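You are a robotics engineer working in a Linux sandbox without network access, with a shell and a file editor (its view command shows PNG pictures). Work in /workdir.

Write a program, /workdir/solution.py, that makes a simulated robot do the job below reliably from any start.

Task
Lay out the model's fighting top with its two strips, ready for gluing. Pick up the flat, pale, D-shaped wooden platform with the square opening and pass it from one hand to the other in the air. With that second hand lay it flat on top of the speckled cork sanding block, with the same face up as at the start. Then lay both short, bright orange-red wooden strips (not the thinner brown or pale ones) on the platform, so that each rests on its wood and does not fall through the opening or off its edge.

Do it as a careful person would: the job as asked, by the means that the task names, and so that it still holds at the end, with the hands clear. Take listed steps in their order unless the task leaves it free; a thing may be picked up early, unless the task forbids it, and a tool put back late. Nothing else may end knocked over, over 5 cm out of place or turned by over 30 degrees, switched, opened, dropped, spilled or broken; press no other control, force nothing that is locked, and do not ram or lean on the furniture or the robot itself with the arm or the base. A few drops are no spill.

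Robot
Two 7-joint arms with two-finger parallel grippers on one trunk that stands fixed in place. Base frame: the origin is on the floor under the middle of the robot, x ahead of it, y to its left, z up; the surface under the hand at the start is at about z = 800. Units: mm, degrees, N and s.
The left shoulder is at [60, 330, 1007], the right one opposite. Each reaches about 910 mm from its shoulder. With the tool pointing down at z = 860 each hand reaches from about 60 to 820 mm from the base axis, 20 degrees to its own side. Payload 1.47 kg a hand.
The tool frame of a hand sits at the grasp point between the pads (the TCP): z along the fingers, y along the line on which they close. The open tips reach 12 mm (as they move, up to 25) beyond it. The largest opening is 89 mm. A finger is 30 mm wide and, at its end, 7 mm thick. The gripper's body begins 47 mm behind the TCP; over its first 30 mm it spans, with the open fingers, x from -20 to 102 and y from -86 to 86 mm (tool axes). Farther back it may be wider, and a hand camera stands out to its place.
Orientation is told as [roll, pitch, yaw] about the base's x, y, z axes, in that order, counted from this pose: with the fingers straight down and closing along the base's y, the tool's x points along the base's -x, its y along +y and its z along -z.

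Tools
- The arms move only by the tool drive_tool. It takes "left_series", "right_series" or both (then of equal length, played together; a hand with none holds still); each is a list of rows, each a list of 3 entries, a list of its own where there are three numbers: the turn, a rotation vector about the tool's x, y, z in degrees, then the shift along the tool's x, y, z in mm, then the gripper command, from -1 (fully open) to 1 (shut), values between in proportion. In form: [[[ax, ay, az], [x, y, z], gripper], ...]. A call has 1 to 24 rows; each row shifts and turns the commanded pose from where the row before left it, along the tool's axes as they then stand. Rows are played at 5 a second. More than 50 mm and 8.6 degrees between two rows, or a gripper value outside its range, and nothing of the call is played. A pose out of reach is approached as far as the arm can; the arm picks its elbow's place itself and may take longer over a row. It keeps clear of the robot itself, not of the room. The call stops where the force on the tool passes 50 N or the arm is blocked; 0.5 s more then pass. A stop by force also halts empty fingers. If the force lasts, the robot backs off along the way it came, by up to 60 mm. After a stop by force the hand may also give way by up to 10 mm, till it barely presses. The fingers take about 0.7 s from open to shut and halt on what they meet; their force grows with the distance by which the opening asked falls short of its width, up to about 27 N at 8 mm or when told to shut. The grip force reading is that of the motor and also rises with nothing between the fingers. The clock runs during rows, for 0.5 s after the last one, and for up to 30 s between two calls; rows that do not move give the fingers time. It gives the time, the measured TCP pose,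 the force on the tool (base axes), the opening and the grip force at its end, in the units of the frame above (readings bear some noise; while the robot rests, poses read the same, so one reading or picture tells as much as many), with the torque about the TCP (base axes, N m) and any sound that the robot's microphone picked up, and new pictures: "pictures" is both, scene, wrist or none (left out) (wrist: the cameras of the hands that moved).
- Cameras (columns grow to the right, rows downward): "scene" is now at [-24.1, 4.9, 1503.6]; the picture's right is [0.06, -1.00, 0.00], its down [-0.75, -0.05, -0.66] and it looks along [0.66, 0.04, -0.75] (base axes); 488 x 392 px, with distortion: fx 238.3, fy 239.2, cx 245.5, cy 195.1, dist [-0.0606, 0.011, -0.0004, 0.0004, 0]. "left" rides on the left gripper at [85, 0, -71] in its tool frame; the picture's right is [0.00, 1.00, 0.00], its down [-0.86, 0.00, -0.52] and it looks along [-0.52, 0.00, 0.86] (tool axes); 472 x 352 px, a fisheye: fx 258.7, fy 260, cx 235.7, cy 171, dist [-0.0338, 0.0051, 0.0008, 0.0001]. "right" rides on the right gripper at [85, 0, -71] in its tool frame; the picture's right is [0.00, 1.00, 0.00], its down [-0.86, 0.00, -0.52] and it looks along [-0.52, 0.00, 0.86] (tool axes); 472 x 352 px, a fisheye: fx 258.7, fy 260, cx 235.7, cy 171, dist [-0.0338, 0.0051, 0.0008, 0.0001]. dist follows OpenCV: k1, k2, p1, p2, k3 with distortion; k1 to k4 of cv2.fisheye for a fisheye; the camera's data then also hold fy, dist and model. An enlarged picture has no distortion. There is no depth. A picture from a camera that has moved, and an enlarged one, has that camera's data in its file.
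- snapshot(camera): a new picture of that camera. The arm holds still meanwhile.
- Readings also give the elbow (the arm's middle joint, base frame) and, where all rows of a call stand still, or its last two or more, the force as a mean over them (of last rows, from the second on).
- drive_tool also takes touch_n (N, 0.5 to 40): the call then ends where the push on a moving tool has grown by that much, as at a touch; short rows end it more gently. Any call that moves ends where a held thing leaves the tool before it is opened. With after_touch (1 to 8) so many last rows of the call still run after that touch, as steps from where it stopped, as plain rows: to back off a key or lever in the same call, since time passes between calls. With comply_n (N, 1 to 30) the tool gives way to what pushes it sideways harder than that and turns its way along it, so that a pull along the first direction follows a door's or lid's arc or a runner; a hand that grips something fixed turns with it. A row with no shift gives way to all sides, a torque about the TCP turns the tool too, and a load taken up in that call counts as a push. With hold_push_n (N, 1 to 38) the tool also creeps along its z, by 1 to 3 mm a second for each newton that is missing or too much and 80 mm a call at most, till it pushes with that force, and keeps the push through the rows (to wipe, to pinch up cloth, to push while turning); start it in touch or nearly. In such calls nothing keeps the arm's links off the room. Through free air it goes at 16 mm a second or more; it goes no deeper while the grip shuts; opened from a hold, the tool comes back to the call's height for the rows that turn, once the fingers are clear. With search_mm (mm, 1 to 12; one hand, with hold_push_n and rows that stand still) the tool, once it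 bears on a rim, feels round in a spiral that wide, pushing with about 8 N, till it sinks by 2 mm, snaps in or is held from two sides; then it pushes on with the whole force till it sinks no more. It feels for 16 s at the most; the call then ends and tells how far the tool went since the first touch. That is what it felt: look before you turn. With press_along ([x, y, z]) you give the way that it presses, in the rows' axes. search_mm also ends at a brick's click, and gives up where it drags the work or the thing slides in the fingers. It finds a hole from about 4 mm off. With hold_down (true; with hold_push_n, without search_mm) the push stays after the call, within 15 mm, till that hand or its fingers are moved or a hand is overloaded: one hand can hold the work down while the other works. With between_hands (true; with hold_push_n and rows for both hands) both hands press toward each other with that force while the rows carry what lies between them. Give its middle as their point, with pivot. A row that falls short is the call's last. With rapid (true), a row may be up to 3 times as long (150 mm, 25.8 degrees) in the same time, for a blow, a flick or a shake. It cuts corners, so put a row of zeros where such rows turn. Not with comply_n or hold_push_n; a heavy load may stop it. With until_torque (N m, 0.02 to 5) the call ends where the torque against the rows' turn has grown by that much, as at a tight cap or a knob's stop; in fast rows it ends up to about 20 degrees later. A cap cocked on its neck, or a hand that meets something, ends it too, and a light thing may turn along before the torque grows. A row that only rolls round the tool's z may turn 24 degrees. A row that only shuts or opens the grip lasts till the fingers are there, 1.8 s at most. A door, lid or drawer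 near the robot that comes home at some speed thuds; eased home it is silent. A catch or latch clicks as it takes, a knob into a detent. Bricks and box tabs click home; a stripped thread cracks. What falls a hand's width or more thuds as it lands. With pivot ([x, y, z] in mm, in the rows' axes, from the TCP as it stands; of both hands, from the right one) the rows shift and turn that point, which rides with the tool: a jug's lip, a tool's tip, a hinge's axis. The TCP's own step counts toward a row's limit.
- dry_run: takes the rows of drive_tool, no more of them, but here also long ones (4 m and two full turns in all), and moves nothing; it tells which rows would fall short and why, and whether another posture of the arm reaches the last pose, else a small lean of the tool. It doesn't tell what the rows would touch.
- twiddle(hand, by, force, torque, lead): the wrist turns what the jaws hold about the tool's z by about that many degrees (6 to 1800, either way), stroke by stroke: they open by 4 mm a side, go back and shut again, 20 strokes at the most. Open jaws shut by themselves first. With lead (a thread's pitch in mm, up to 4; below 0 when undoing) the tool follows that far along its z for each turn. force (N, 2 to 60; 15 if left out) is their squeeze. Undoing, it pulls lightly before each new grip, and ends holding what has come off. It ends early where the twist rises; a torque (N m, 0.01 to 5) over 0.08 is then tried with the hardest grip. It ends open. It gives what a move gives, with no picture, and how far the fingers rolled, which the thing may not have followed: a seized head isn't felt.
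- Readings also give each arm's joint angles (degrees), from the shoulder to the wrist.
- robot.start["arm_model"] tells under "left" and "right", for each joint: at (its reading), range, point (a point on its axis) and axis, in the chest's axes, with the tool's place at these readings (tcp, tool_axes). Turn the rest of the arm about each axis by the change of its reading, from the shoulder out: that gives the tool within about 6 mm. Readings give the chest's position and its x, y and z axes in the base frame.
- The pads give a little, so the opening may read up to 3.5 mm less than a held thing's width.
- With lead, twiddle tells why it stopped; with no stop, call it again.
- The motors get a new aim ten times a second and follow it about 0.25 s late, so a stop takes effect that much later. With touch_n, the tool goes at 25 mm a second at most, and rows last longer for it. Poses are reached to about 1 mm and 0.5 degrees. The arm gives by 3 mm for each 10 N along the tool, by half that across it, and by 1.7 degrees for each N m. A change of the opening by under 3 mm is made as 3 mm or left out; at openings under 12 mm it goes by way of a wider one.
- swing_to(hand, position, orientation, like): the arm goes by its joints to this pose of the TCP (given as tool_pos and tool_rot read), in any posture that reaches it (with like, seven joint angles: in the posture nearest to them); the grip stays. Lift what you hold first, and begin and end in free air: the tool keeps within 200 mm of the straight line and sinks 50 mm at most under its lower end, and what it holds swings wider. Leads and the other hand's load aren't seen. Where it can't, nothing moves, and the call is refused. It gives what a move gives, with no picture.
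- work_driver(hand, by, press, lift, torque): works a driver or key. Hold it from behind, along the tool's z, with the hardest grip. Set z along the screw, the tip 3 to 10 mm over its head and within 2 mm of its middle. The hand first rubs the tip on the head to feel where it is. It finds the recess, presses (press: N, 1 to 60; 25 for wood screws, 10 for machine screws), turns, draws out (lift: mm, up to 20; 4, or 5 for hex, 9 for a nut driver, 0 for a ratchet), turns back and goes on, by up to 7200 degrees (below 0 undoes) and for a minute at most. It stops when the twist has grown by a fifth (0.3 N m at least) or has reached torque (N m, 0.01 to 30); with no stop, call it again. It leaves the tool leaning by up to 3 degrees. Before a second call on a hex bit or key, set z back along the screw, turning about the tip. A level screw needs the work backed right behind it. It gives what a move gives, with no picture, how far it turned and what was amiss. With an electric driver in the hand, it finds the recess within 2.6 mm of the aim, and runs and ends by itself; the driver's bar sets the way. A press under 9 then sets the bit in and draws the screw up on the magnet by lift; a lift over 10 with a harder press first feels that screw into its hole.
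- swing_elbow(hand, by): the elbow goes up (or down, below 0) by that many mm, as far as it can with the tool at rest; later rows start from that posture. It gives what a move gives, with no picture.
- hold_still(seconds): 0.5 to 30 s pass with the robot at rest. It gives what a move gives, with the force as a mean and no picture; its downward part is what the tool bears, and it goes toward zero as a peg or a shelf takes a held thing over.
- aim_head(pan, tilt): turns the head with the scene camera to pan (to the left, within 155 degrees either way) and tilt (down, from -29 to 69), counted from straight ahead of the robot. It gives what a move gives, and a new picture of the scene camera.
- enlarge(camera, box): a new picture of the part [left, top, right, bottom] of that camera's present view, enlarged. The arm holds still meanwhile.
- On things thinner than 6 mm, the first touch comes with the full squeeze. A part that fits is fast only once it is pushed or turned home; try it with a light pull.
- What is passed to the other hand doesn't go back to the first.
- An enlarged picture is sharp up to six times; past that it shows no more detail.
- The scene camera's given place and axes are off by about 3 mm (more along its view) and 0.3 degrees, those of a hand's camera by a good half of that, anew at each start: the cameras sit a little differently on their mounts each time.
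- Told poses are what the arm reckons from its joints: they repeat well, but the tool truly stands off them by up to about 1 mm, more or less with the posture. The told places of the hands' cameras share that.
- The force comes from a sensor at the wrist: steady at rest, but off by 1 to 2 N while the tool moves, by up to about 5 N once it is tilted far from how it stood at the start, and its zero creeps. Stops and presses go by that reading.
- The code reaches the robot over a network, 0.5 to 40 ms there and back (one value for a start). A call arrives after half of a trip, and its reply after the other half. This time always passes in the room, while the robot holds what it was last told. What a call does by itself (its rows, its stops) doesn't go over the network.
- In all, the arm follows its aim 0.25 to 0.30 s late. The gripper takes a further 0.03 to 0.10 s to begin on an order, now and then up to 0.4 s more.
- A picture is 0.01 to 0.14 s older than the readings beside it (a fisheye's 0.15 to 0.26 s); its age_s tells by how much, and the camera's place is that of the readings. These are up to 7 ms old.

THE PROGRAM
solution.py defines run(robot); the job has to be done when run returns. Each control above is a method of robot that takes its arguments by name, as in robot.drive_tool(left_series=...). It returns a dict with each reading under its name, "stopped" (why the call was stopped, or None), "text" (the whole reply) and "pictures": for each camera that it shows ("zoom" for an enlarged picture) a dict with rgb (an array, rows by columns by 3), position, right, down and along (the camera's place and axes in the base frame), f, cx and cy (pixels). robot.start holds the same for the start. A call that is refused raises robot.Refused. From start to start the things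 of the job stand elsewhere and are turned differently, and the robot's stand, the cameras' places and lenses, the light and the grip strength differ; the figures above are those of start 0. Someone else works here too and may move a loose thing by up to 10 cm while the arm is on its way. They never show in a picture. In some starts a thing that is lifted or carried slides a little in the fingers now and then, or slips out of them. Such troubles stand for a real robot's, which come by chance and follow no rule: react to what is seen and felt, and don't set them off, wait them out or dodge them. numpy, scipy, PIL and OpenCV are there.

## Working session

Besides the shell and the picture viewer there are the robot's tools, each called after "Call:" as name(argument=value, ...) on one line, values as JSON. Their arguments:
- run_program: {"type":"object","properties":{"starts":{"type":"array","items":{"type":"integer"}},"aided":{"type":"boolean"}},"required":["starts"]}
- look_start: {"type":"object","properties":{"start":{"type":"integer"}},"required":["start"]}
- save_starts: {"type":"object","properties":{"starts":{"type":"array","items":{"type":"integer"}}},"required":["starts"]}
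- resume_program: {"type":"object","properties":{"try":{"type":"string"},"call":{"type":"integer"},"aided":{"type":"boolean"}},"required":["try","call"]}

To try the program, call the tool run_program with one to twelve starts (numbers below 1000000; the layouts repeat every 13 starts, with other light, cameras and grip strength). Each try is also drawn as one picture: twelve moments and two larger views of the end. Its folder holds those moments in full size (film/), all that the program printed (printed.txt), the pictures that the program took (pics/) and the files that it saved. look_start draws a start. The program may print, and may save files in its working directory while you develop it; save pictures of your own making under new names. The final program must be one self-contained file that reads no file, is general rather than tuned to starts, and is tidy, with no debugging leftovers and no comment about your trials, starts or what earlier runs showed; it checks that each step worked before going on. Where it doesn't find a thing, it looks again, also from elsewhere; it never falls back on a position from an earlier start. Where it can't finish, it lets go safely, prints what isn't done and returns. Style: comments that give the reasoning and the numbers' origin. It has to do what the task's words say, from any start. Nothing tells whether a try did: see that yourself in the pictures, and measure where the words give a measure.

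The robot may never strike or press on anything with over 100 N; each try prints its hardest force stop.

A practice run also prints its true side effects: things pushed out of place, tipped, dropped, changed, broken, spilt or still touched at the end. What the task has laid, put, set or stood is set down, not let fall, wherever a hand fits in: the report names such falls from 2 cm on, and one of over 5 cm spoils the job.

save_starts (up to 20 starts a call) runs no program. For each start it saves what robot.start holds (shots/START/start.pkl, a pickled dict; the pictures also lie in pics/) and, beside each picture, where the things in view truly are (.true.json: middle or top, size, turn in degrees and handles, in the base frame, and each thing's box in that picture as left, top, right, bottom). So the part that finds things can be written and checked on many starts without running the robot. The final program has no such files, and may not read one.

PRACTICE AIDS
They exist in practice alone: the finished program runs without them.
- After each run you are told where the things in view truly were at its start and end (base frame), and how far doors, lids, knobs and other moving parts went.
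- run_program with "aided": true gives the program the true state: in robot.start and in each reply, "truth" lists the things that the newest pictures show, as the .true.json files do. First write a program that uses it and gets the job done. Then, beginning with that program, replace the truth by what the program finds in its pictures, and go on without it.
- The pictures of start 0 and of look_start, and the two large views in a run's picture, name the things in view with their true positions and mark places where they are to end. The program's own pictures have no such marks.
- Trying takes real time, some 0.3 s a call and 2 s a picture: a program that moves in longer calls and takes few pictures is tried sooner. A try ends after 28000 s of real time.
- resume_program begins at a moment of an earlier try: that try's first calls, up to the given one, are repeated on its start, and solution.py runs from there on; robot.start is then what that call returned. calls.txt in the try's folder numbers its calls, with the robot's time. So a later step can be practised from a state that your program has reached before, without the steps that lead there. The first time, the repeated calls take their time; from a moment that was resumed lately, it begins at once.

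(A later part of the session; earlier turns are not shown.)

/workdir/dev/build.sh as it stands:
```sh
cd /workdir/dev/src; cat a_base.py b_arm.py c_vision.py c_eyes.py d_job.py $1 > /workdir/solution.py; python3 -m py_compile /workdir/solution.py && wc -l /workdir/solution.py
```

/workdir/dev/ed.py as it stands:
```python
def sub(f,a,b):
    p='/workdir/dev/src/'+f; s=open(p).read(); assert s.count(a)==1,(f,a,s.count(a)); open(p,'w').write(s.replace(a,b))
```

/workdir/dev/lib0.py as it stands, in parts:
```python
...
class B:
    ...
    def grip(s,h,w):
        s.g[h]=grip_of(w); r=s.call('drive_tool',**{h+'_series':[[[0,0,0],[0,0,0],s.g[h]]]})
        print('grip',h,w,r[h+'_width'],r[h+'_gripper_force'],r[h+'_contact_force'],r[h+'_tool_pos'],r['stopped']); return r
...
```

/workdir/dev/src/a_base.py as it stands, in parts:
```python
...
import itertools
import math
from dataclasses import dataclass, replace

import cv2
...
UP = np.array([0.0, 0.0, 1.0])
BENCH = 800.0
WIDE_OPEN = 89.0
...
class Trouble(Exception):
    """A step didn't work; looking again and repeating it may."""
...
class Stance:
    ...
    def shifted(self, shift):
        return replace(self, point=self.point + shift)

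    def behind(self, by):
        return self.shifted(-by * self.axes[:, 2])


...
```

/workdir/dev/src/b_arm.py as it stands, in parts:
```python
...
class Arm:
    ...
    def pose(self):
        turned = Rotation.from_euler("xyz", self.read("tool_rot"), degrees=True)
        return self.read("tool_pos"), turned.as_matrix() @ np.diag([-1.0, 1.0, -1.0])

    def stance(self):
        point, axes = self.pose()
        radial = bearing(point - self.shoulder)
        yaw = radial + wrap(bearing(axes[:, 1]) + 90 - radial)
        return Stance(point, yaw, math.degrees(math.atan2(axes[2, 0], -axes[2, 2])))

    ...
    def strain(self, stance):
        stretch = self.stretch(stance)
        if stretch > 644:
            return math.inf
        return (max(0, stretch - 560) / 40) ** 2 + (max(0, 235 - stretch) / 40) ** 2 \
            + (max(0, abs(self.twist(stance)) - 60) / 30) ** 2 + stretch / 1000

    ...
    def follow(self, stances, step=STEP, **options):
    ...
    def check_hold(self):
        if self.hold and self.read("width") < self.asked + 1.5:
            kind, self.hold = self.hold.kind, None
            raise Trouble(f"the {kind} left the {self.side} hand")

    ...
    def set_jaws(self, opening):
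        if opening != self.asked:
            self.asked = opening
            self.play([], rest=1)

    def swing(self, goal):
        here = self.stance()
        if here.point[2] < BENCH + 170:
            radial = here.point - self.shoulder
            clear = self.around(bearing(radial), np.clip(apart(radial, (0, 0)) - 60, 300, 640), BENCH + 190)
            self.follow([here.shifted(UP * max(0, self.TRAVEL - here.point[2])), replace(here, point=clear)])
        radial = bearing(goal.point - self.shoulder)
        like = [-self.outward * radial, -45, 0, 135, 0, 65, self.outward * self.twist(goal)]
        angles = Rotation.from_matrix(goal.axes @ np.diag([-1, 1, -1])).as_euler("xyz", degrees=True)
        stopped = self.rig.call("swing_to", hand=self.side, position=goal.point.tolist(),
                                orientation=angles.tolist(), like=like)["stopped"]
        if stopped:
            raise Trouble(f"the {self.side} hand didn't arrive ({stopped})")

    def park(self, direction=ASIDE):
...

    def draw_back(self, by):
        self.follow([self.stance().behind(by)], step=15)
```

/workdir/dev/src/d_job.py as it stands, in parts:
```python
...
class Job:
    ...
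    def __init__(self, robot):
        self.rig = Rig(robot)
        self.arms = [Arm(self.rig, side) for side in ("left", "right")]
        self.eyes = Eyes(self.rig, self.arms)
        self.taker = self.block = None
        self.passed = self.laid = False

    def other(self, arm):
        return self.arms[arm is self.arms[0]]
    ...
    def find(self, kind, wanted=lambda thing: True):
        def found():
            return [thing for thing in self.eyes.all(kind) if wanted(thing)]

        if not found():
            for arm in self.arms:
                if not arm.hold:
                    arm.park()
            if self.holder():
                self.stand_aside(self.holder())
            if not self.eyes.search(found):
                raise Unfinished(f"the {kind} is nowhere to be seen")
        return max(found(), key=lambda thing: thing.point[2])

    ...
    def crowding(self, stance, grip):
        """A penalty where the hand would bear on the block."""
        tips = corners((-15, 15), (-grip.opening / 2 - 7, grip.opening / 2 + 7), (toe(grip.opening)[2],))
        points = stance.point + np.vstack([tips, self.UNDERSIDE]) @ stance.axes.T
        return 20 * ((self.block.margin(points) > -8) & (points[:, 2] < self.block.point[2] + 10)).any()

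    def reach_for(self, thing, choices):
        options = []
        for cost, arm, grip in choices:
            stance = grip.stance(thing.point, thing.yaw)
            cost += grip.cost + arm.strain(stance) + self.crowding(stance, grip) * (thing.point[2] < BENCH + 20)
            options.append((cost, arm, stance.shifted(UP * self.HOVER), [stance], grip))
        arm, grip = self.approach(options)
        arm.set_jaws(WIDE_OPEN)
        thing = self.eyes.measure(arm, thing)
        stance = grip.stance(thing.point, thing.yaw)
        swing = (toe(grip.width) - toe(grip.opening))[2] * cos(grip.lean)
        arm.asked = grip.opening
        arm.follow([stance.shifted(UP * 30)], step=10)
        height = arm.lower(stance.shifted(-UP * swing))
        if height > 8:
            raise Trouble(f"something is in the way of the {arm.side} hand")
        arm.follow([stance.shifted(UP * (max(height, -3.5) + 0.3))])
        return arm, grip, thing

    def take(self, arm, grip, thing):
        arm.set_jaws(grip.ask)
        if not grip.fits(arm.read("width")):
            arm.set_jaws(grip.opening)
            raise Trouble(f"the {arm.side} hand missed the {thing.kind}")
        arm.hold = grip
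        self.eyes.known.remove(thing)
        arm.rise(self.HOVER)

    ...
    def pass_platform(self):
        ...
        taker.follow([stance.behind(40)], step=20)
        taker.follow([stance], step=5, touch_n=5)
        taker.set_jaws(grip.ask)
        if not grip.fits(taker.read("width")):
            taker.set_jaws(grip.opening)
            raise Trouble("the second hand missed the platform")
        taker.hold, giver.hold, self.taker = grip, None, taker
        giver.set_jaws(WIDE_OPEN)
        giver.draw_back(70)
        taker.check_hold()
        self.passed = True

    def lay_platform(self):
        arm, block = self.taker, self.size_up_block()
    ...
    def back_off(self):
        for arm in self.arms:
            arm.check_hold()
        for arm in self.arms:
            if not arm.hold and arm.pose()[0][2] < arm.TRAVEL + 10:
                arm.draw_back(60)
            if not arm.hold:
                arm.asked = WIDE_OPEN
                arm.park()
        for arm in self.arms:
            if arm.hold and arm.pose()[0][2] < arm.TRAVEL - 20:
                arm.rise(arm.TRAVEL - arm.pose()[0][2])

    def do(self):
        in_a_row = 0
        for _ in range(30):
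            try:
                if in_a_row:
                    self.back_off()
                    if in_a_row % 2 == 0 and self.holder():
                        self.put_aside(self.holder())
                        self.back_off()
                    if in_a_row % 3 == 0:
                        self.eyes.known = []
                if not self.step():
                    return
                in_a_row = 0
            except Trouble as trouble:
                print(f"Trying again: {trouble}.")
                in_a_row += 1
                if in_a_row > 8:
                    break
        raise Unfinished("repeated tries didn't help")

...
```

```bash
cd /workdir; cat dev/src/z_debug.py dev/src/z_drop.py; cat dev/ed.py dev/show.sh dev/stats.py dev/off.py; ls runs; ls dev
```

```text
import builtins
_dbg=open('debug.txt','w',buffering=1)
def dprint(*a): builtins.print(*a,file=_dbg)
def print(*a): builtins.print(*a); dprint('PRINT',*a)
np.set_printoptions(precision=1,suppress=True,linewidth=200)
_call=Rig.call; _TAG=['']
def _logged(self,name,**k):
    r=_call(self,name,**k); self.n=getattr(self,'n',0)+1
    if name=='drive_tool':
        h='left' if 'left_series' in k else 'right'
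        dprint(self.n,f"t{r['t']:.0f}",h[0],len(k[h+'_series']),'p',np.array(r[h+'_tool_pos']),'r',np.array(r[h+'_tool_rot']).round(),'q',np.array(r[h+'_joint angles']).astype(int),'ez',int(r[h+'_elbow'][2]),'w',r[h+'_width'],'F',np.array(r[h+'_contact_force']),('' if not r['stopped'] else 'TOUCH' if 'changed by' in r['stopped'] else r['stopped'][:110]))
    elif name=='dry_run':
        if 'every row is in reach' not in r['text']: dprint(self.n,'DRY',r['text'][:170].replace('\n',' '))
    elif name in('snapshot','enlarge'): dprint(self.n,name,k)
    elif name=='swing_to':
        h=k['hand']; dprint(self.n,f"t{r['t']:.0f}",'SWING',h,'p',np.array(r[h+'_tool_pos']),'q',np.array(r[h+'_joint angles']).astype(int),'ez',int(r[h+'_elbow'][2]),r['stopped'])
    else: dprint(self.n,name,k,r['stopped'])
    if r.get('pictures') and 'truth' in r:
        import pickle
        with open('log.pkl','ab') as f: pickle.dump(dict(n=self.n,name=name,args=k,pic=list(r['pictures'].values())[0],truth=r['truth'],now={a:b for a,b in self.now.items() if a not in('pictures','truth','text','arm_model')},tag='/'.join(_TAG[1:]),hold={a.side:(a.hold.kind,a.hold.turn,a.hold.lean,a.hold.offset) for a in _ARMS if a.hold}),f)
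    return r
Rig.call=_logged
def _trace(cls,name):
    f=getattr(cls,name)
    def g(self,*a,**k):
        dprint('>>',name,*[x.side if isinstance(x,Arm) else (x.kind,x.point,round(x.yaw,1)) if isinstance(x,Thing) else '' if callable(x) or isinstance(x,(list,View)) else (x.purpose,x.turn,x.lean) if isinstance(x,Grip) else x for x in a])
        _TAG.append(name)
        try: r=f(self,*a,**k)
        finally: _TAG.pop()
        if name in('approach','lower'): dprint('<<',name,r if name=='lower' else (r[0].side,(r[1].purpose,r[1].turn,r[1].lean) if isinstance(r[1],Grip) else r[1]))
        return r
    setattr(cls,name,g)
for _n in ('size_up_block','reach_for','take','rake','put_aside','stand_aside','pass_platform','lay_platform','lay_strip','set_down','approach','back_off'): _trace(Job,_n)
for _n in ('measure','measure_hold','cork_shows','search','search_tile'): _trace(Eyes,_n)
_NAMES={'platform':'fighting top','block':'sanding block','strip':'notched trestletree'}
def _err(rig,t):
    T=[x for x in rig.now.get('truth',[]) if x['name']==_NAMES[t.kind]]
    if not T: return ''
    x=min(T,key=lambda x:apart(x['centre'],t.point)); d=t.point-np.array(x['centre'])-UP*x['size'][2]/2
    return f"err {d} {wrap(t.yaw-x['yaw'],PERIOD[t.kind]):.1f} tilt {x.get('tilt')}"
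_sight=Eyes.sightings
def _sightings(self,camera,view,kind,centre,radius):
    r=_sight(self,camera,view,kind,centre,radius)
    for t in r:
        if t.score>0.5 or radius<200: dprint('   SIGHT',camera,kind,int(radius),t.point,f'{t.yaw:.1f} s{t.score:.2f}',_err(self.rig,t))
    return r
Eyes.sightings=_sightings
_mh=Eyes.measure_hold
def _measure_hold(self,arm):
    dprint('   HOLD before',arm.hold.offset,round(arm.hold.lean,1),_err(self.rig,arm.load()))
    g=_mh(self,arm); old=arm.hold; arm.hold=g
    dprint('   HOLD after',g.offset,round(g.lean,1),_err(self.rig,arm.load())); arm.hold=old
    return g
Eyes.measure_hold=_measure_hold
_strips=Plan.strips
def _pstrips(self):
    r=_strips(self)
    for b in getattr(self,'blobs',[]):
        if b[1]>35 and b[2]<14: dprint('      blob',b[0],f'{b[1]:.1f} x {b[2]:.1f} red {b[3]:.2f} blue {b[4]:.2f}')
    return r
Plan.strips=_pstrips
_trace(Arm,'lower')
_ARMS=[]
_ai=Arm.__init__
def _arm_init(self,*a): _ai(self,*a); _ARMS.append(self)
Arm.__init__=_arm_init

import os,random
_rnd=random.Random()
_PLAN={}; _call2=Rig.call
def _dropper(self,name,**k):
    if not _PLAN:
        _PLAN.update(pick=_rnd.choice([0,1,1]),strip=_rnd.choice([0,1]),seen={})
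    if name=='drive_tool' and _TAG[-1] in('approach','take') :
        for a in _ARMS:
            key=a.side+'_series'
            if a.hold and key in k and len(k[key])>6 and _TAG[-1]=='approach' and _TAG[-2] in('pass_platform','lay_platform','lay_strip'):
                phase=_TAG[-2]; n=_PLAN['seen'][phase]=_PLAN['seen'].get(phase,-1)+1
                if (phase==('pass_platform','lay_platform')[_PLAN['pick']] and n==0) or (phase=='lay_strip' and n==_PLAN['strip']):
                    rows=[list(r) for r in k[key]]; j=_rnd.randrange(0,len(rows)-5)
                    for r in rows[j:j+3]: r[2]=1-2*(a.hold.width+9)/WIDE_OPEN
                    k=dict(k); k[key]=rows; print(f'INJECT drop in {phase} row {j}/{len(rows)}')
    return _call2(self,name,**k)
Rig.call=_dropper
def sub(f,a,b):
    p='/workdir/dev/src/'+f; s=open(p).read(); assert s.count(a)==1,(f,a,s.count(a)); open(p,'w').write(s.replace(a,b))
#!/bin/sh
# compact view of a debug log
grep -v -E '^[0-9]+ (t[0-9]+ ([lr]|SWING) |snapshot|enlarge)' $1/debug.txt | sed 's/np.float64//g; s/array//g' | cut -c1-${2:-150} | grep -v -E 'search_tile|>> approach|lower S|SIGHT scene [a-z]* 230| s0.[0-3]|>> measure|size_up|>> cork'
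import re,glob,sys,numpy as np,collections
S=collections.defaultdict(list)
for run in sorted(r for p in sys.argv[1:] for r in glob.glob(p)):
    tag=''
    for l in open(run+'/debug.txt'):
        m=re.search(r'SIGHT (\w+) (\w+) (\d+) \[(.*?)\] (\S+) s(\S+) err \[(.*?)\] (\S+)',l)
        if m:
            e=np.array(m[7].split(),float); true=np.hypot(*e[:2])<(8 if m[1]!='scene' else 22) and abs(float(m[8]))<8
            far=np.hypot(*e[:2])>(70 if m[2]!='strip' else 30)
            if true or far: S[(m[2],'head' if m[1]=='scene' else 'hand','tile' if m[3]=='230' else 'close','true' if true else 'false')].append((float(m[6]),run[5:]))
        m=re.search(r'HOLD (before|after) .* err \[(.*?)\] (\S+) tilt (\S+)',l)
        if m:
            e=np.array(m[2].split(),float)
            if np.linalg.norm(e)>4.5 or abs(float(m[3]))>3 or float(m[4])>5: print(run[5:],l.strip())
for k in sorted(S):
    v=sorted(S[k]); print(k,len(v),'med',v[len(v)//2][0],v[:3] if k[3]=='true' else v[-3:])
import pickle,glob,sys,numpy as np,cv2,time
sys.path.insert(0,'/workdir/dev')
from mont import mont
def dprint(*a): pass
src=''.join(open('/workdir/dev/src/'+f).read() for f in ('a_base.py','b_arm.py','c_vision.py','c_eyes.py','d_job.py'))
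exec(src)
np.set_printoptions(precision=1,suppress=True,linewidth=200)
NAMES={'platform':'fighting top','block':'sanding block','strip':'notched trestletree'}
def log(run):
    out=[]
    with open(run+'/log.pkl','rb') as f:
        while True:
            try: out.append(pickle.load(f))
            except EOFError: return out
def truths(e,kind): return [Thing(kind,np.array(t['centre'],float)+UP*(t['size'][2]/2-(0.5 if kind!='block' else 0)),t['yaw'],t.get('tilt',0)) for t in e['truth'] if t['name']==NAMES[kind]]
def centre_of(v,z=803):
    H,W=v.rgb.shape[:2]; L=v.lens; d=v.axes@[(W/2-L['cx'])/L['f'],(H/2-L['cy'])/L['f'],1]
    return v.eye+d*(z-v.eye[2])/d[2]
def g8(a,lo,hi): return cv2.cvtColor((np.clip((a-lo)/(hi-lo),0,1)*255).astype(np.uint8),cv2.COLOR_GRAY2BGR)
def bgr(p):
    st=np.arange(-p.middle,p.middle+1)*p.mm; x,y=np.meshgrid(st,st)
    im=lookup(p.view.rgb,p.view.project(p.centre+np.stack([x,y,0*x],-1)))
    return (im*(0.5+0.5*p.shown[...,None]))[:,:,::-1].clip(0,255).astype(np.uint8).copy()
class FakeRig:
    def __init__(s,e): s.now=e['now']
def setup(e):
    rig=FakeRig(e); arms=[Arm(rig,x) for x in ('left','right')]
    for a in arms:
        if a.side in e.get('hold',{}):
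            k,turn,lean,off=e['hold'][a.side]; a.hold=Grip(k,'carry',turn,lean,off,73.7 if k=='platform' and turn%180==0 else 56.6 if k=='platform' else 5,84,69)
    cam=e['args'].get('camera')
    return Eyes(rig,arms),next((a for a in arms if a.side==cam),None),cam,View(e['pic'])
def draw(im,p,T,col=(255,0,0)):
    O=PATTERN[T.kind]
    for c in p.cells(T.point+O[:,:2]@T.axes[:,:2].T): cv2.circle(im,tuple(int(round(x)) for x in c),1,col,-1)
    return im
002_start1
003_start1
004_start10
005_start10
006_start10
007_start10
007_start23
007_start3
008_start1
009_start1
012_start10
012_start2
013_start2
014_start1
014_start12
014_start4
014_start9
015_start4
016_start12
017_start0
017_start3
017_start5
018_start11
018_start3
018_start5
018_start6
018_start7
018_start8
019_start0
019_start1
019_start10
019_start12
019_start16
019_start19
019_start2
019_start20
019_start21
019_start4
019_start5
019_start9
020_start22
020_start23
020_start24
020_start25
020_start26
020_start27
020_start28
020_start29
020_start30
020_start31
020_start32
020_start33
021_start34
021_start35
021_start36
021_start37
021_start38
021_start39
021_start40
021_start41
build.sh
ed.py
kin.py
lib0.py
m1.png
mont.py
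off.py
pic.py
pr.sh
show.sh
src
src_v1
stats.py
```

```bash
cd /workdir; cat > /tmp/e1.py <<'EOF'
from ed import sub
sub('a_base.py','import math\n','import math\nfrom contextlib import suppress\n')
sub('b_arm.py','''            self.follow([here.shifted(UP * max(0, self.TRAVEL - here.point[2])), replace(here, point=clear)])
''','''            with suppress(Trouble):
                self.follow([here.shifted(UP * max(40, self.TRAVEL - here.point[2])), replace(here, point=clear)])
            if self.pose()[0][2] < self.TRAVEL - 15:
                raise Trouble(f"the {self.side} hand doesn't get clear of the bench")
''')
sub('b_arm.py','''

    def draw_back(self, by):
        self.follow([self.stance().behind(by)], step=15)''','')
sub('d_job.py','''        giver.draw_back(70)
        taker.check_hold()
        self.passed = True
''','''        taker.check_hold()
        self.passed = True
        giver.follow([giver.stance().behind(70)], step=15)
''')
sub('d_job.py','''            if not arm.hold and arm.pose()[0][2] < arm.TRAVEL + 10:
                arm.draw_back(60)
            if not arm.hold:
                arm.asked = WIDE_OPEN
                arm.park()
''','''            if not arm.hold:
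                arm.park()
                arm.set_jaws(WIDE_OPEN)
''')
sub('d_job.py','''        self.passed = self.laid = False
''','''        self.passed = self.laid = False
        self.misses = []
''')
sub('d_job.py','''            cost += grip.cost + arm.strain(stance) + self.crowding(stance, grip) * (thing.point[2] < BENCH + 20)
''','''            cost += grip.cost + arm.strain(stance) + 8 * self.misses.count(grip.turn % 180) \\
                + self.crowding(stance, grip) * (thing.point[2] < BENCH + 20)
''')
sub('d_job.py','''            arm.set_jaws(grip.opening)
            raise Trouble(f"the {arm.side} hand missed''','''            arm.set_jaws(grip.opening)
            self.misses.append(grip.turn % 180)
            raise Trouble(f"the {arm.side} hand missed''')
sub('d_job.py','''                in_a_row = 0
            except''','''                in_a_row, self.misses = 0, []
            except''')
EOF
PYTHONPATH=dev:$PYTHONPATH python3 /tmp/e1.py && sh dev/build.sh z_debug.py
```

```text
1150 /workdir/solution.py
```

Call:
run_program(starts=[53,54,55,56,57,58,59,60,61,62,63,64])

```text
start 53: the program ran to its end; ended at 210 s after 136 calls; force stops 0; side effects: none; picture: runs/022_start53/film.png
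truly, at the start (base frame, mm): fighting top middle [731.0, 97.0, 805.0], turned -86.0 degrees; sanding block middle [432.0, 45.0, 815.0], turned 147.0 degrees; notched trestletree middle [782.0, -160.0, 805.0], turned 97.0 degrees; notched trestletree middle [550.0, -52.0, 802.0], turned -150.0 degrees; pin vice middle [671.0, 191.0, 810.0], turned -22.0 degrees; glue tube middle [698.0, 206.0, 807.0], turned -141.0 degrees; marker cap middle [705.0, 277.0, 807.0], turned 156.0 degrees; steel rule middle [711.0, 270.0, 803.0], turned 151.0 degrees; walnut batten middle [691.0, 37.0, 804.0], turned -129.0 degrees; nail file middle [732.0, 149.0, 805.0], turned -12.0 degrees; black bottle cap middle [739.0, 175.0, 807.0], turned -90.0 degrees; paper scrap middle [745.0, 198.0, 804.0], its own corners [[720.0, 210.0, 803.0], [724.0, 163.0, 803.0], [784.0, 188.0, 804.0], [765.0, 219.0, 806.0]], 100% lying open; lime strip middle [756.0, 232.0, 804.0], turned 151.0 degrees; flat marker middle [757.0, 253.0, 807.0], turned 156.0 degrees; narrow lime strip middle [774.0, 215.0, 804.0], turned 151.0 degrees
truly, at the end (base frame, mm): fighting top middle [433.0, 46.0, 832.0], turned 147.0 degrees; sanding block middle [432.0, 45.0, 815.0], turned 147.0 degrees; notched trestletree middle [445.0, 68.0, 835.0], turned -33.0 degrees; notched trestletree middle [418.0, 30.0, 835.0], turned 146.0 degrees
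truly, parts that move: drill switch turns from -12 (shut) to 12 (open) degrees: -12 at the start, -12 to -12 on the way, -12 at the end; drill chuck turns from 0 (shut) to 360 (open) degrees: 0 at the start, 0 to 0 on the way, 0 at the end; drill quill slides from 0 (shut) to 30 (open) mm: -0 at the start, -0 to -0 on the way, -0 at the end; drill feed lever turns from 0 (shut) to 60 (open) degrees: -0 at the start, -0 to -0 on the way, -0 at the end
Done: the platform lies on the block with both strips on it.

start 54: the program ran to its end; ended at 223 s after 147 calls; force stops 0; side effects: none; picture: runs/022_start54/film.png
truly, at the start (base frame, mm): fighting top middle [831.0, 97.0, 805.0], turned -86.0 degrees; sanding block middle [570.0, -103.0, 815.0], turned -10.0 degrees; notched trestletree middle [745.0, -197.0, 805.0], turned -6.0 degrees; notched trestletree middle [491.0, 46.0, 802.0], turned -115.0 degrees; pin vice middle [771.0, 191.0, 810.0], turned -22.0 degrees; glue tube middle [798.0, 206.0, 807.0], turned -141.0 degrees; walnut batten middle [791.0, 37.0, 804.0], turned -129.0 degrees; marker cap middle [805.0, 276.0, 807.0], turned 156.0 degrees; steel rule middle [811.0, 270.0, 803.0], turned 151.0 degrees
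truly, at the end (base frame, mm): fighting top middle [568.0, -105.0, 832.0], turned 170.0 degrees; sanding block middle [570.0, -103.0, 815.0], turned -10.0 degrees; notched trestletree middle [562.0, -129.0, 835.0], turned -10.0 degrees; notched trestletree middle [571.0, -81.0, 835.0], turned 170.0 degrees
truly, parts that move: drill switch turns from -12 (shut) to 12 (open) degrees: -12 at the start, -12 to -12 on the way, -12 at the end; drill chuck turns from 0 (shut) to 360 (open) degrees: 0 at the start, 0 to 0 on the way, 0 at the end; drill quill slides from 0 (shut) to 30 (open) mm: -0 at the start, -0 to -0 on the way, -0 at the end; drill feed lever turns from 0 (shut) to 60 (open) degrees: -0 at the start, -0 to -0 on the way, -0 at the end
Done: the platform lies on the block with both strips on it.

start 55: the program ran to its end; ended at 170 s after 122 calls; force stops 0; side effects: none; picture: runs/022_start55/film.png
truly, at the start (base frame, mm): fighting top middle [781.0, 97.0, 805.0], turned -86.0 degrees; sanding block middle [438.0, -43.0, 815.0], turned -119.0 degrees; notched trestletree middle [775.0, -166.0, 805.0], turned 65.0 degrees; notched trestletree middle [423.0, 227.0, 802.0], turned -100.0 degrees; pin vice middle [721.0, 191.0, 810.0], turned -22.0 degrees; glue tube middle [748.0, 206.0, 807.0], turned -141.0 degrees
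truly, at the end (base frame, mm): fighting top middle [438.0, -43.0, 832.0], turned -120.0 degrees; sanding block middle [438.0, -43.0, 815.0], turned -119.0 degrees; notched trestletree middle [418.0, -32.0, 835.0], turned 60.0 degrees; notched trestletree middle [458.0, -56.0, 835.0], turned -119.0 degrees
truly, parts that move: drill switch turns from -12 (shut) to 12 (open) degrees: -12 at the start, -12 to -12 on the way, -12 at the end; drill chuck turns from 0 (shut) to 360 (open) degrees: 0 at the start, 0 to 0 on the way, 0 at the end; drill quill slides from 0 (shut) to 30 (open) mm: -0 at the start, -0 to -0 on the way, -0 at the end
Done: the platform lies on the block with both strips on it.

start 56: the program ran to its end; ended at 206 s after 138 calls; force stops 0; side effects: none; picture: runs/022_start56/film.png
truly, at the start (base frame, mm): fighting top middle [781.0, 97.0, 805.0], turned -86.0 degrees; sanding block middle [452.0, -43.0, 815.0], turned -163.0 degrees; notched trestletree middle [887.0, -166.0, 805.0], turned 91.0 degrees; notched trestletree middle [585.0, 405.0, 802.0], turned -116.0 degrees
truly, at the end (base frame, mm): fighting top middle [452.0, -42.0, 832.0], turned -163.0 degrees; sanding block middle [452.0, -43.0, 815.0], turned -163.0 degrees; notched trestletree middle [445.0, -19.0, 835.0], turned 16.0 degrees; notched trestletree middle [457.0, -67.0, 835.0], turned -163.0 degrees
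truly, parts that move: drill switch turns from -12 (shut) to 12 (open) degrees: -12 at the start, -12 to -12 on the way, -12 at the end; drill chuck turns from 0 (shut) to 360 (open) degrees: 0 at the start, 0 to 0 on the way, 0 at the end; drill quill slides from 0 (shut) to 30 (open) mm: -0 at the start, -0 to -0 on the way, -0 at the end; drill feed lever turns from 0 (shut) to 60 (open) degrees: -0 at the start, -0 to -0 on the way, -0 at the end
Done: the platform lies on the block with both strips on it.

start 57: the program ran to its end; ended at 238 s after 159 calls; force stops 1, the hardest at 50 N; side effects: none; picture: runs/022_start57/film.png
truly, at the start (base frame, mm): fighting top middle [781.0, 97.0, 805.0], turned -86.0 degrees; sanding block middle [464.0, -134.0, 815.0], turned -180.0 degrees; notched trestletree middle [456.0, -28.0, 802.0], turned -78.0 degrees; pin vice middle [721.0, 191.0, 810.0], turned -22.0 degrees; glue tube middle [748.0, 206.0, 807.0], turned -141.0 degrees; marker cap middle [755.0, 276.0, 807.0], turned 156.0 degrees; steel rule middle [761.0, 270.0, 803.0], turned 151.0 degrees; walnut batten middle [741.0, 37.0, 804.0], turned -129.0 degrees; nail file middle [782.0, 149.0, 805.0], turned -12.0 degrees; black bottle cap middle [789.0, 175.0, 807.0], turned -90.0 degrees; paper scrap middle [795.0, 198.0, 804.0], its own corners [[770.0, 210.0, 803.0], [774.0, 163.0, 803.0], [834.0, 188.0, 804.0], [815.0, 219.0, 806.0]], 100% lying open; lime strip middle [806.0, 232.0, 804.0], turned 151.0 degrees; flat marker middle [807.0, 253.0, 807.0], turned 156.0 degrees; narrow lime strip middle [824.0, 215.0, 804.0], turned 151.0 degrees
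truly, at the end (base frame, mm): fighting top middle [465.0, -135.0, 832.0], turned -179.0 degrees; sanding block middle [464.0, -134.0, 815.0], turned -180.0 degrees; notched trestletree middle [464.0, -158.0, 835.0], turned 1.0 degrees; notched trestletree middle [461.0, -112.0, 835.0], turned -180.0 degrees
truly, parts that move: serving bobbin slides from 0 (shut) to 130 (open) mm: 0 at the start, 0 to 0 on the way, 0 at the end; serving lay shaft turns from 0 (shut) to 360 (open) degrees: -0 at the start, -0 to -0 on the way, -0 at the end; serving crank turns from 0 (shut) to 360 (open) degrees: -0 at the start, -0 to -0 on the way, -0 at the end; drill switch turns from -12 (shut) to 12 (open) degrees: -12 at the start, -12 to -12 on the way, -12 at the end; drill feed lever turns from 0 (shut) to 60 (open) degrees: -0 at the start, -0 to -0 on the way, -0 at the end; drill chuck turns from 0 (shut) to 360 (open) degrees: 0 at the start, 0 to 0 on the way, 0 at the end; drill quill slides from 0 (shut) to 30 (open) mm: -0 at the start, -0 to -0 on the way, -0 at the end
Trying again: the right hand missed the strip.
Trying again: the right hand missed the strip.
Done: the platform lies on the block with both strips on it.

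start 58: the program ran to its end; ended at 179 s after 126 calls; force stops 0; side effects: none; picture: runs/022_start58/film.png
truly, at the start (base frame, mm): fighting top middle [731.0, 97.0, 805.0], turned -86.0 degrees; sanding block middle [523.0, -161.0, 815.0], turned 104.0 degrees; notched trestletree middle [710.0, -143.0, 805.0], turned 113.0 degrees; notched trestletree middle [471.0, 221.0, 802.0], turned 79.0 degrees; empty zip bag middle [746.0, -20.0, 804.0], its own corners [[724.0, 56.0, 804.0], [679.0, -71.0, 804.0], [766.0, -102.0, 804.0], [811.0, 24.0, 804.0]], 100% lying open; cotton rag middle [690.0, -398.0, 801.0], its own corners [[614.0, -344.0, 801.0], [615.0, -346.0, 803.0], [765.0, -348.0, 802.0], [764.0, -347.0, 801.0]], 52% lying open; pin vice middle [671.0, 191.0, 810.0], turned -22.0 degrees; nail file middle [732.0, 149.0, 805.0], turned -12.0 degrees
truly, at the end (base frame, mm): fighting top middle [523.0, -162.0, 832.0], turned -76.0 degrees; sanding block middle [523.0, -161.0, 815.0], turned 104.0 degrees; notched trestletree middle [546.0, -157.0, 835.0], turned 104.0 degrees; notched trestletree middle [500.0, -168.0, 835.0], turned 105.0 degrees
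truly, parts that move: drill switch turns from -12 (shut) to 12 (open) degrees: -12 at the start, -12 to -12 on the way, -12 at the end; serving bobbin slides from 0 (shut) to 130 (open) mm: 0 at the start, 0 to 0 on the way, 0 at the end; drill chuck turns from 0 (shut) to 360 (open) degrees: 0 at the start, 0 to 0 on the way, 0 at the end; drill quill slides from 0 (shut) to 30 (open) mm: -0 at the start, -0 to -0 on the way, -0 at the end
Done: the platform lies on the block with both strips on it.

start 59: the program ran to its end; ended at 217 s after 150 calls; force stops 0; side effects: none; picture: runs/022_start59/film.png
truly, at the start (base frame, mm): fighting top middle [731.0, 97.0, 805.0], turned -86.0 degrees; sanding block middle [511.0, 12.0, 815.0], turned 5.0 degrees; notched trestletree middle [356.0, 127.0, 802.0], turned -83.0 degrees; empty zip bag middle [746.0, -20.0, 804.0], its own corners [[724.0, 56.0, 804.0], [679.0, -71.0, 804.0], [766.0, -102.0, 804.0], [811.0, 24.0, 804.0]], 100% lying open; pin vice middle [671.0, 191.0, 810.0], turned -22.0 degrees; cotton rag middle [690.0, -398.0, 801.0], its own corners [[614.0, -344.0, 801.0], [615.0, -346.0, 803.0], [765.0, -348.0, 802.0], [764.0, -347.0, 801.0]], 52% lying open; glue tube cap middle [686.0, 221.0, 810.0], turned -141.0 degrees; glue tube middle [698.0, 206.0, 807.0], turned -141.0 degrees; marker cap middle [705.0, 276.0, 807.0], turned 156.0 degrees
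truly, at the end (base frame, mm): fighting top middle [508.0, 11.0, 832.0], turned -175.0 degrees; sanding block middle [511.0, 12.0, 815.0], turned 5.0 degrees; notched trestletree middle [510.0, -13.0, 835.0], turned 5.0 degrees; notched trestletree middle [503.0, 33.0, 835.0], turned 5.0 degrees
truly, parts that move: drill switch turns from -12 (shut) to 12 (open) degrees: -12 at the start, -12 to -12 on the way, -12 at the end; drill quill slides from 0 (shut) to 30 (open) mm: -0 at the start, -0 to -0 on the way, -0 at the end; drill chuck turns from 0 (shut) to 360 (open) degrees: 0 at the start, 0 to 0 on the way, 0 at the end
Trying again: the left hand missed the strip.
Trying again: the strip isn't where it was.
Done: the platform lies on the block with both strips on it.

start 60: the program ran to its end; ended at 196 s after 137 calls; force stops 0; side effects: none; picture: runs/022_start60/film.png
truly, at the start (base frame, mm): fighting top middle [781.0, 97.0, 805.0], turned -86.0 degrees; sanding block middle [445.0, -91.0, 815.0], turned -99.0 degrees; notched trestletree middle [774.0, -227.0, 805.0], turned -168.0 degrees; notched trestletree middle [485.0, 188.0, 802.0], turned 74.0 degrees; pin vice middle [721.0, 191.0, 810.0], turned -22.0 degrees; glue tube middle [748.0, 206.0, 807.0], turned -141.0 degrees; marker cap middle [755.0, 276.0, 807.0], turned 156.0 degrees; steel rule middle [761.0, 270.0, 803.0], turned 151.0 degrees; walnut batten middle [741.0, 37.0, 804.0], turned -129.0 degrees; nail file middle [782.0, 149.0, 805.0], turned -12.0 degrees; black bottle cap middle [789.0, 175.0, 807.0], turned -90.0 degrees
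truly, at the end (base frame, mm): fighting top middle [445.0, -93.0, 832.0], turned -98.0 degrees; sanding block middle [445.0, -91.0, 815.0], turned -99.0 degrees; notched trestletree middle [423.0, -91.0, 835.0], turned -99.0 degrees; notched trestletree middle [469.0, -99.0, 835.0], turned 81.0 degrees
truly, parts that move: serving bobbin slides from 0 (shut) to 130 (open) mm: 0 at the start, 0 to 0 on the way, 0 at the end; serving lay shaft turns from 0 (shut) to 360 (open) degrees: -0 at the start, -0 to -0 on the way, -0 at the end; serving crank turns from 0 (shut) to 360 (open) degrees: -0 at the start, -0 to -0 on the way, -0 at the end; drill switch turns from -12 (shut) to 12 (open) degrees: -12 at the start, -12 to -12 on the way, -12 at the end; drill feed lever turns from 0 (shut) to 60 (open) degrees: -0 at the start, -0 to -0 on the way, -0 at the end; drill chuck turns from 0 (shut) to 360 (open) degrees: 0 at the start, 0 to 0 on the way, 0 at the end; drill quill slides from 0 (shut) to 30 (open) mm: -0 at the start, -0 to -0 on the way, -0 at the end
Trying again: the strip isn't where it was.
Done: the platform lies on the block with both strips on it.

start 61: the program ran to its end; ended at 407 s after 245 calls; force stops 0; side effects: none; picture: runs/022_start61/film.png
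truly, at the start (base frame, mm): fighting top middle [483.0, 621.0, 805.0], turned -41.0 degrees; sanding block middle [374.0, 303.0, 815.0], turned 90.0 degrees; notched trestletree middle [786.0, 495.0, 805.0], turned -158.0 degrees; notched trestletree middle [123.0, 467.0, 802.0], turned 171.0 degrees; marker cap middle [339.0, 730.0, 807.0], turned -159.0 degrees; steel rule middle [347.0, 729.0, 803.0], turned -164.0 degrees; glue tube cap middle [365.0, 677.0, 810.0], turned -96.0 degrees; pin vice middle [375.0, 645.0, 810.0], turned 23.0 degrees; glue tube middle [384.0, 675.0, 807.0], turned -96.0 degrees; flat marker middle [391.0, 750.0, 807.0], turned -159.0 degrees; lime strip middle [406.0, 734.0, 804.0], turned -164.0 degrees; pencil middle [230.0, 937.0, 804.0], turned -41.0 degrees; paper scrap middle [422.0, 703.0, 804.0], its own corners [[396.0, 693.0, 803.0], [432.0, 662.0, 803.0], [457.0, 722.0, 804.0], [421.0, 731.0, 806.0]], 100% lying open; narrow lime strip middle [430.0, 735.0, 804.0], turned -164.0 degrees; black bottle cap middle [434.0, 682.0, 807.0], turned -45.0 degrees; thread hank middle [431.0, 795.0, 804.0], turned -45.0 degrees
truly, at the end (base frame, mm): fighting top middle [375.0, 302.0, 832.0], turned -90.0 degrees; sanding block middle [374.0, 303.0, 815.0], turned 90.0 degrees; notched trestletree middle [399.0, 301.0, 835.0], turned 90.0 degrees; notched trestletree middle [-157.0, 852.0, 802.0], turned -67.0 degrees; pencil middle [230.0, 937.0, 804.0], turned -41.0 degrees
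truly, parts that move: drill switch turns from -12 (shut) to 12 (open) degrees: -12 at the start, -12 to -12 on the way, -12 at the end; drill quill slides from 0 (shut) to 30 (open) mm: -0 at the start, -0 to -0 on the way, -0 at the end; drill chuck turns from 0 (shut) to 360 (open) degrees: 0 at the start, 0 to 0 on the way, 0 at the end; vice knob turns from 0 (shut) to 2160 (open) degrees: 0 at the start, 0 to 0 on the way, 0 at the end; vice jaw slides from 0 (shut) to 18 (open) mm: 0 at the start, 0 to 0 on the way, 0 at the end; sanding disc turns from 0 (shut) to 360 (open) degrees: 0 at the start, 0 to 0 on the way, 0 at the end; sander switch turns from -12 (shut) to 12 (open) degrees: -12 at the start, -12 to -12 on the way, -12 at the end
Trying again: no hand finds a way.
Trying again: no hand finds a way.
Trying again: no hand finds a way.
Not done: laying 1 of the strips; the platform is nowhere to be seen.

start 62: the program ran to its end; ended at 172 s after 122 calls; force stops 0; side effects: none; picture: runs/022_start62/film.png
truly, at the start (base frame, mm): fighting top middle [781.0, 97.0, 805.0], turned -86.0 degrees; sanding block middle [451.0, 42.0, 815.0], turned -167.0 degrees; notched trestletree middle [705.0, -178.0, 805.0], turned -155.0 degrees; notched trestletree middle [471.0, 366.0, 802.0], turned 180.0 degrees; pin vice middle [721.0, 191.0, 810.0], turned -22.0 degrees; marker cap middle [755.0, 276.0, 807.0], turned 156.0 degrees; glue tube middle [748.0, 206.0, 807.0], turned -141.0 degrees; steel rule middle [761.0, 270.0, 803.0], turned 151.0 degrees; black bottle cap middle [789.0, 175.0, 807.0], turned -90.0 degrees; nail file middle [782.0, 149.0, 805.0], turned -12.0 degrees; paper scrap middle [795.0,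 198.0, 804.0], its own corners [[770.0, 210.0, 803.0], [774.0, 163.0, 803.0], [834.0, 188.0, 804.0], [815.0, 219.0, 806.0]], 100% lying open; lime strip middle [806.0, 232.0, 804.0], turned 151.0 degrees; flat marker middle [807.0, 253.0, 807.0], turned 156.0 degrees; narrow lime strip middle [824.0, 215.0, 804.0], turned 151.0 degrees
truly, at the end (base frame, mm): fighting top middle [451.0, 42.0, 832.0], turned -165.0 degrees; sanding block middle [451.0, 42.0, 815.0], turned -166.0 degrees; notched trestletree middle [456.0, 18.0, 835.0], turned -165.0 degrees; notched trestletree middle [441.0, 63.0, 835.0], turned -165.0 degrees
truly, parts that move: drill switch turns from -12 (shut) to 12 (open) degrees: -12 at the start, -12 to -12 on the way, -12 at the end; drill chuck turns from 0 (shut) to 360 (open) degrees: 0 at the start, 0 to 0 on the way, 0 at the end; drill quill slides from 0 (shut) to 30 (open) mm: -0 at the start, -0 to -0 on the way, -0 at the end
Done: the platform lies on the block with both strips on it.

start 63: the program ran to its end; ended at 237 s after 161 calls; force stops 0; side effects: none; picture: runs/022_start63/film.png
truly, at the start (base frame, mm): fighting top middle [731.0, 147.0, 805.0], turned -86.0 degrees; sanding block middle [453.0, 105.0, 815.0], turned -26.0 degrees; notched trestletree middle [743.0, -107.0, 805.0], turned -173.0 degrees; notched trestletree middle [442.0, 9.0, 802.0], turned -48.0 degrees; pin vice middle [671.0, 241.0, 810.0], turned -22.0 degrees; glue tube cap middle [686.0, 271.0, 810.0], turned -141.0 degrees; glue tube middle [698.0, 256.0, 807.0], turned -141.0 degrees; walnut batten middle [691.0, 87.0, 804.0], turned -129.0 degrees; cotton rag middle [690.0, -348.0, 801.0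], its own corners [[614.0, -294.0, 801.0], [615.0, -295.0, 803.0], [765.0, -298.0, 802.0], [764.0, -296.0, 801.0]], 52% lying open; empty zip bag middle [746.0, 30.0, 804.0], its own corners [[724.0, 106.0, 804.0], [679.0, -21.0, 804.0], [766.0, -52.0, 804.0], [811.0, 75.0, 804.0]], 100% lying open; marker cap middle [705.0, 327.0, 807.0], turned 156.0 degrees; steel rule middle [711.0, 320.0, 803.0], turned 151.0 degrees; nail file middle [732.0, 199.0, 805.0], turned -12.0 degrees; black bottle cap middle [739.0, 225.0, 807.0], turned -90.0 degrees; paper scrap middle [745.0, 248.0, 804.0], its own corners [[720.0, 260.0, 803.0], [724.0, 213.0, 803.0], [784.0, 238.0, 804.0], [765.0, 269.0, 806.0]], 100% lying open
truly, at the end (base frame, mm): fighting top middle [453.0, 105.0, 832.0], turned 155.0 degrees; sanding block middle [453.0, 105.0, 815.0], turned -26.0 degrees; notched trestletree middle [463.0, 128.0, 835.0], turned 155.0 degrees; notched trestletree middle [439.0, 85.0, 835.0], turned -25.0 degrees
truly, parts that move: vice knob turns from 0 (shut) to 2160 (open) degrees: 0 at the start, 0 to 0 on the way, 0 at the end; drill switch turns from -12 (shut) to 12 (open) degrees: -12 at the start, -12 to -12 on the way, -12 at the end; drill quill slides from 0 (shut) to 30 (open) mm: -0 at the start, -0 to -0 on the way, -0 at the end; drill chuck turns from 0 (shut) to 360 (open) degrees: 0 at the start, 0 to 0 on the way, 0 at the end; drill feed lever turns from 0 (shut) to 60 (open) degrees: -0 at the start, -0 to -0 on the way, -0 at the end
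Trying again: the right hand missed the strip.
Trying again: the strip isn't where it was.
Done: the platform lies on the block with both strips on it.

start 64: the program ran to its end; ended at 281 s after 175 calls; force stops 0; side effects: none; picture: runs/022_start64/film.png
truly, at the start (base frame, mm): fighting top middle [389.0, 573.0, 805.0], turned -135.0 degrees; sanding block middle [374.0, 408.0, 815.0], turned -120.0 degrees; notched trestletree middle [716.0, 500.0, 805.0], turned -105.0 degrees; notched trestletree middle [246.0, 368.0, 802.0], turned -34.0 degrees; walnut batten middle [462.0, 586.0, 804.0], turned -84.0 degrees; pin vice middle [339.0, 680.0, 810.0], turned 23.0 degrees; nail file middle [412.0, 694.0, 805.0], turned 33.0 degrees; empty zip bag middle [541.0, 585.0, 804.0], its own corners [[472.0, 622.0, 804.0], [530.0, 501.0, 804.0], [613.0, 540.0, 804.0], [556.0, 662.0, 804.0]], 100% lying open; glue tube middle [348.0, 710.0, 807.0], turned -96.0 degrees; glue tube cap middle [329.0, 712.0, 810.0], turned -96.0 degrees; black bottle cap middle [398.0, 717.0, 807.0], turned -45.0 degrees; paper scrap middle [386.0, 738.0, 804.0], its own corners [[360.0, 729.0, 803.0], [397.0, 698.0, 803.0], [421.0, 758.0, 804.0], [385.0, 767.0, 806.0]], 100% lying open; lime strip middle [370.0, 769.0, 804.0], turned -164.0 degrees; narrow lime strip middle [395.0, 770.0, 804.0], turned -164.0 degrees; marker cap middle [303.0, 765.0, 807.0], turned -159.0 degrees; steel rule middle [311.0, 765.0, 803.0], turned -164.0 degrees
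truly, at the end (base frame, mm): fighting top middle [375.0, 409.0, 832.0], turned 60.0 degrees; sanding block middle [374.0, 408.0, 815.0], turned -120.0 degrees; notched trestletree middle [358.0, 422.0, 835.0], turned -120.0 degrees; notched trestletree middle [396.0, 399.0, 835.0], turned -119.0 degrees
truly, parts that move: drill switch turns from -12 (shut) to 12 (open) degrees: -12 at the start, -12 to -12 on the way, -12 at the end; drill quill slides from 0 (shut) to 30 (open) mm: -0 at the start, -0 to -0 on the way, -0 at the end; drill feed lever turns from 0 (shut) to 60 (open) degrees: -0 at the start, -0 to -0 on the way, -0 at the end; drill chuck turns from 0 (shut) to 360 (open) degrees: 0 at the start, 0 to 0 on the way, 0 at the end
Done: the platform lies on the block with both strips on it.
```

```bash
cd /workdir; grep -n -E 'PRINT|lay_strip|reach_for|rake|take|put_aside' runs/022_start61/debug.txt | cut -c1-160; echo; grep -n -B28 -A3 -m1 'PRINT' runs/022_start61/debug.txt | cut -c1-220
```

```text
111:>> reach_for ('platform', array([481.3, 619.9, 804.5]), np.float64(318.9)) 
129:>> take left ('pass', 0, 58) ('platform', array([483.2, 620.3, 804.5]), np.float64(318.9))
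183:>> lay_strip ('platform', array([375.4, 301.8, 833. ]), np.float64(270.0)) 1
184:>> reach_for ('strip', array([788.4, 490.6, 804.5]), -157.7) 
203:>> take left ('carry', 180, 30) ('strip', array([786.1, 495.5, 804.5]), -157.8)
237:>> lay_strip ('platform', array([375.2, 301.4, 833. ]), np.float64(270.0)) -1
238:>> reach_for ('strip', array([123. , 467.4, 804.5]), 170.5) 
258:>> take left ('carry', 180, 60) ('strip', array([122.3, 466.6, 804.5]), 171.3)
262:PRINT Trying again: no hand finds a way.
264:>> lay_strip ('platform', array([375.2, 301.4, 833. ]), np.float64(270.0)) -1
266:PRINT Trying again: no hand finds a way.
268:>> put_aside left
270:PRINT Trying again: no hand finds a way.
490:PRINT Not done: laying 1 of the strips; the platform is nowhere to be seen.
492:>> put_aside left

234-   SIGHT left platform 80 [374.9 262.2 833. ] 89.4 s0.30 
235-      blob [398.7 299.9 836. ] 52.8 x 4.8 red 0.72 blue -0.39
236-   SIGHT left strip 65 [398.7 299.9 836. ] 90.1 s1.00 
237->> lay_strip ('platform', array([375.2, 301.4, 833. ]), np.float64(270.0)) -1
238->> reach_for ('strip', array([123. , 467.4, 804.5]), 170.5) 
239->> approach 
240-122 t184 l 5 p [359.2 304.3 990.1] r [ 0. 30. 90.] q [-116   73  121  143  -29   78  -58] ez 1117 w 89.0 F [0.3 0.1 0.7] 
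241-123 t188 SWING left p [ -39.2  717.5 1090.6] q [-95 -31  -6 131  -5  59   4] ez 1283 None
242-124 DRY left hand would fall short: row 18 (row 18: the arm would meet the robot's body; short by 10.0 mm and 4.0 degrees; another posture of the arm reaches the last pose)
243-126 t194 l 24 p [ 13.4 837.9 992.6] r [ -0.  60. 170.] q [ -97   33  -27   82   56  112 -136] ez 1224 w 89.0 F [0.1 0.2 0.7] 
244-127 t198 l 13 p [110.3 469.4 882.3] r [ -0.  60. 170.] q [-142  -24   10  167   34   92 -161] ez 1294 w 89.0 F [0.3 0.  0.9] 
245-<< approach ('left', ('carry', 180, 60))
246->> measure left ('strip', array([123. , 467.4, 804.5]), 170.5)
247-128 snapshot {'camera': 'left'}
248-129 enlarge {'camera': 'left', 'box': [148, 178, 319, 343]}
249-      blob [122.3 466.6 804.5] 52.7 x 5.2 red 0.75 blue -0.44
250-   SIGHT left strip 65 [122.3 466.6 804.5] 171.3 s1.00 
251-130 t199 l 5 p [109.2 468.4 856.9] r [  0.  60. 171.] q [-142  -18   10  168   34   86 -164] ez 1300 w 20.5 F [0.4 0.1 0.8] 
252->> lower Stance(point=array([109.5, 468.6, 827.1]), yaw=351.3400209823682, lean=60)
253-131 t201 l 7 p [109.1 468.6 833.4] r [  0.  60. 172.] q [-141  -12   10  169   36   79 -166] ez 1304 w 20.5 F [0.3 0.2 0.8] 
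254-132 t204 l 11 p [109.1 468.7 825.8] r [  0.  60. 172.] q [-140  -10   10  169   36   77 -167] ez 1304 w 20.5 F [0.  0.4 1. ] TOUCH
255-133 t204 l 2 p [109.1 468.7 825.8] r [  0.  60. 172.] q [-141  -10   10  169   36   77 -167] ez 1304 w 20.5 F [-0.1  0.4  0.7] 
256-<< lower -1.3358352265015583
257-134 t206 l 3 p [110.  468.  825.7] r [ -1.  60. 170.] q [-140  -10   10  169   36   77 -167] ez 1304 w 20.5 F [0.4 0.1 0.8] 
258->> take left ('carry', 180, 60) ('strip', array([122.3, 466.6, 804.5]), 171.3)
259-135 t207 l 1 p [110.  468.  825.8] r [ -1.  60. 170.] q [-140  -10   10  169   36   77 -167] ez 1304 w 4.8 F [0.2 0.  0.6] 
260-136 t208 l 5 p [110.3 468.  881.1] r [  0.  60. 172.] q [-140  -24    7  168   33   91 -160] ez 1294 w 4.8 F [0.2 0.  0.5] 
261->> approach 
262:PRINT Trying again: no hand finds a way.
263->> back_off
264->> lay_strip ('platform', array([375.2, 301.4, 833. ]), np.float64(270.0)) -1
265->> approach 
```

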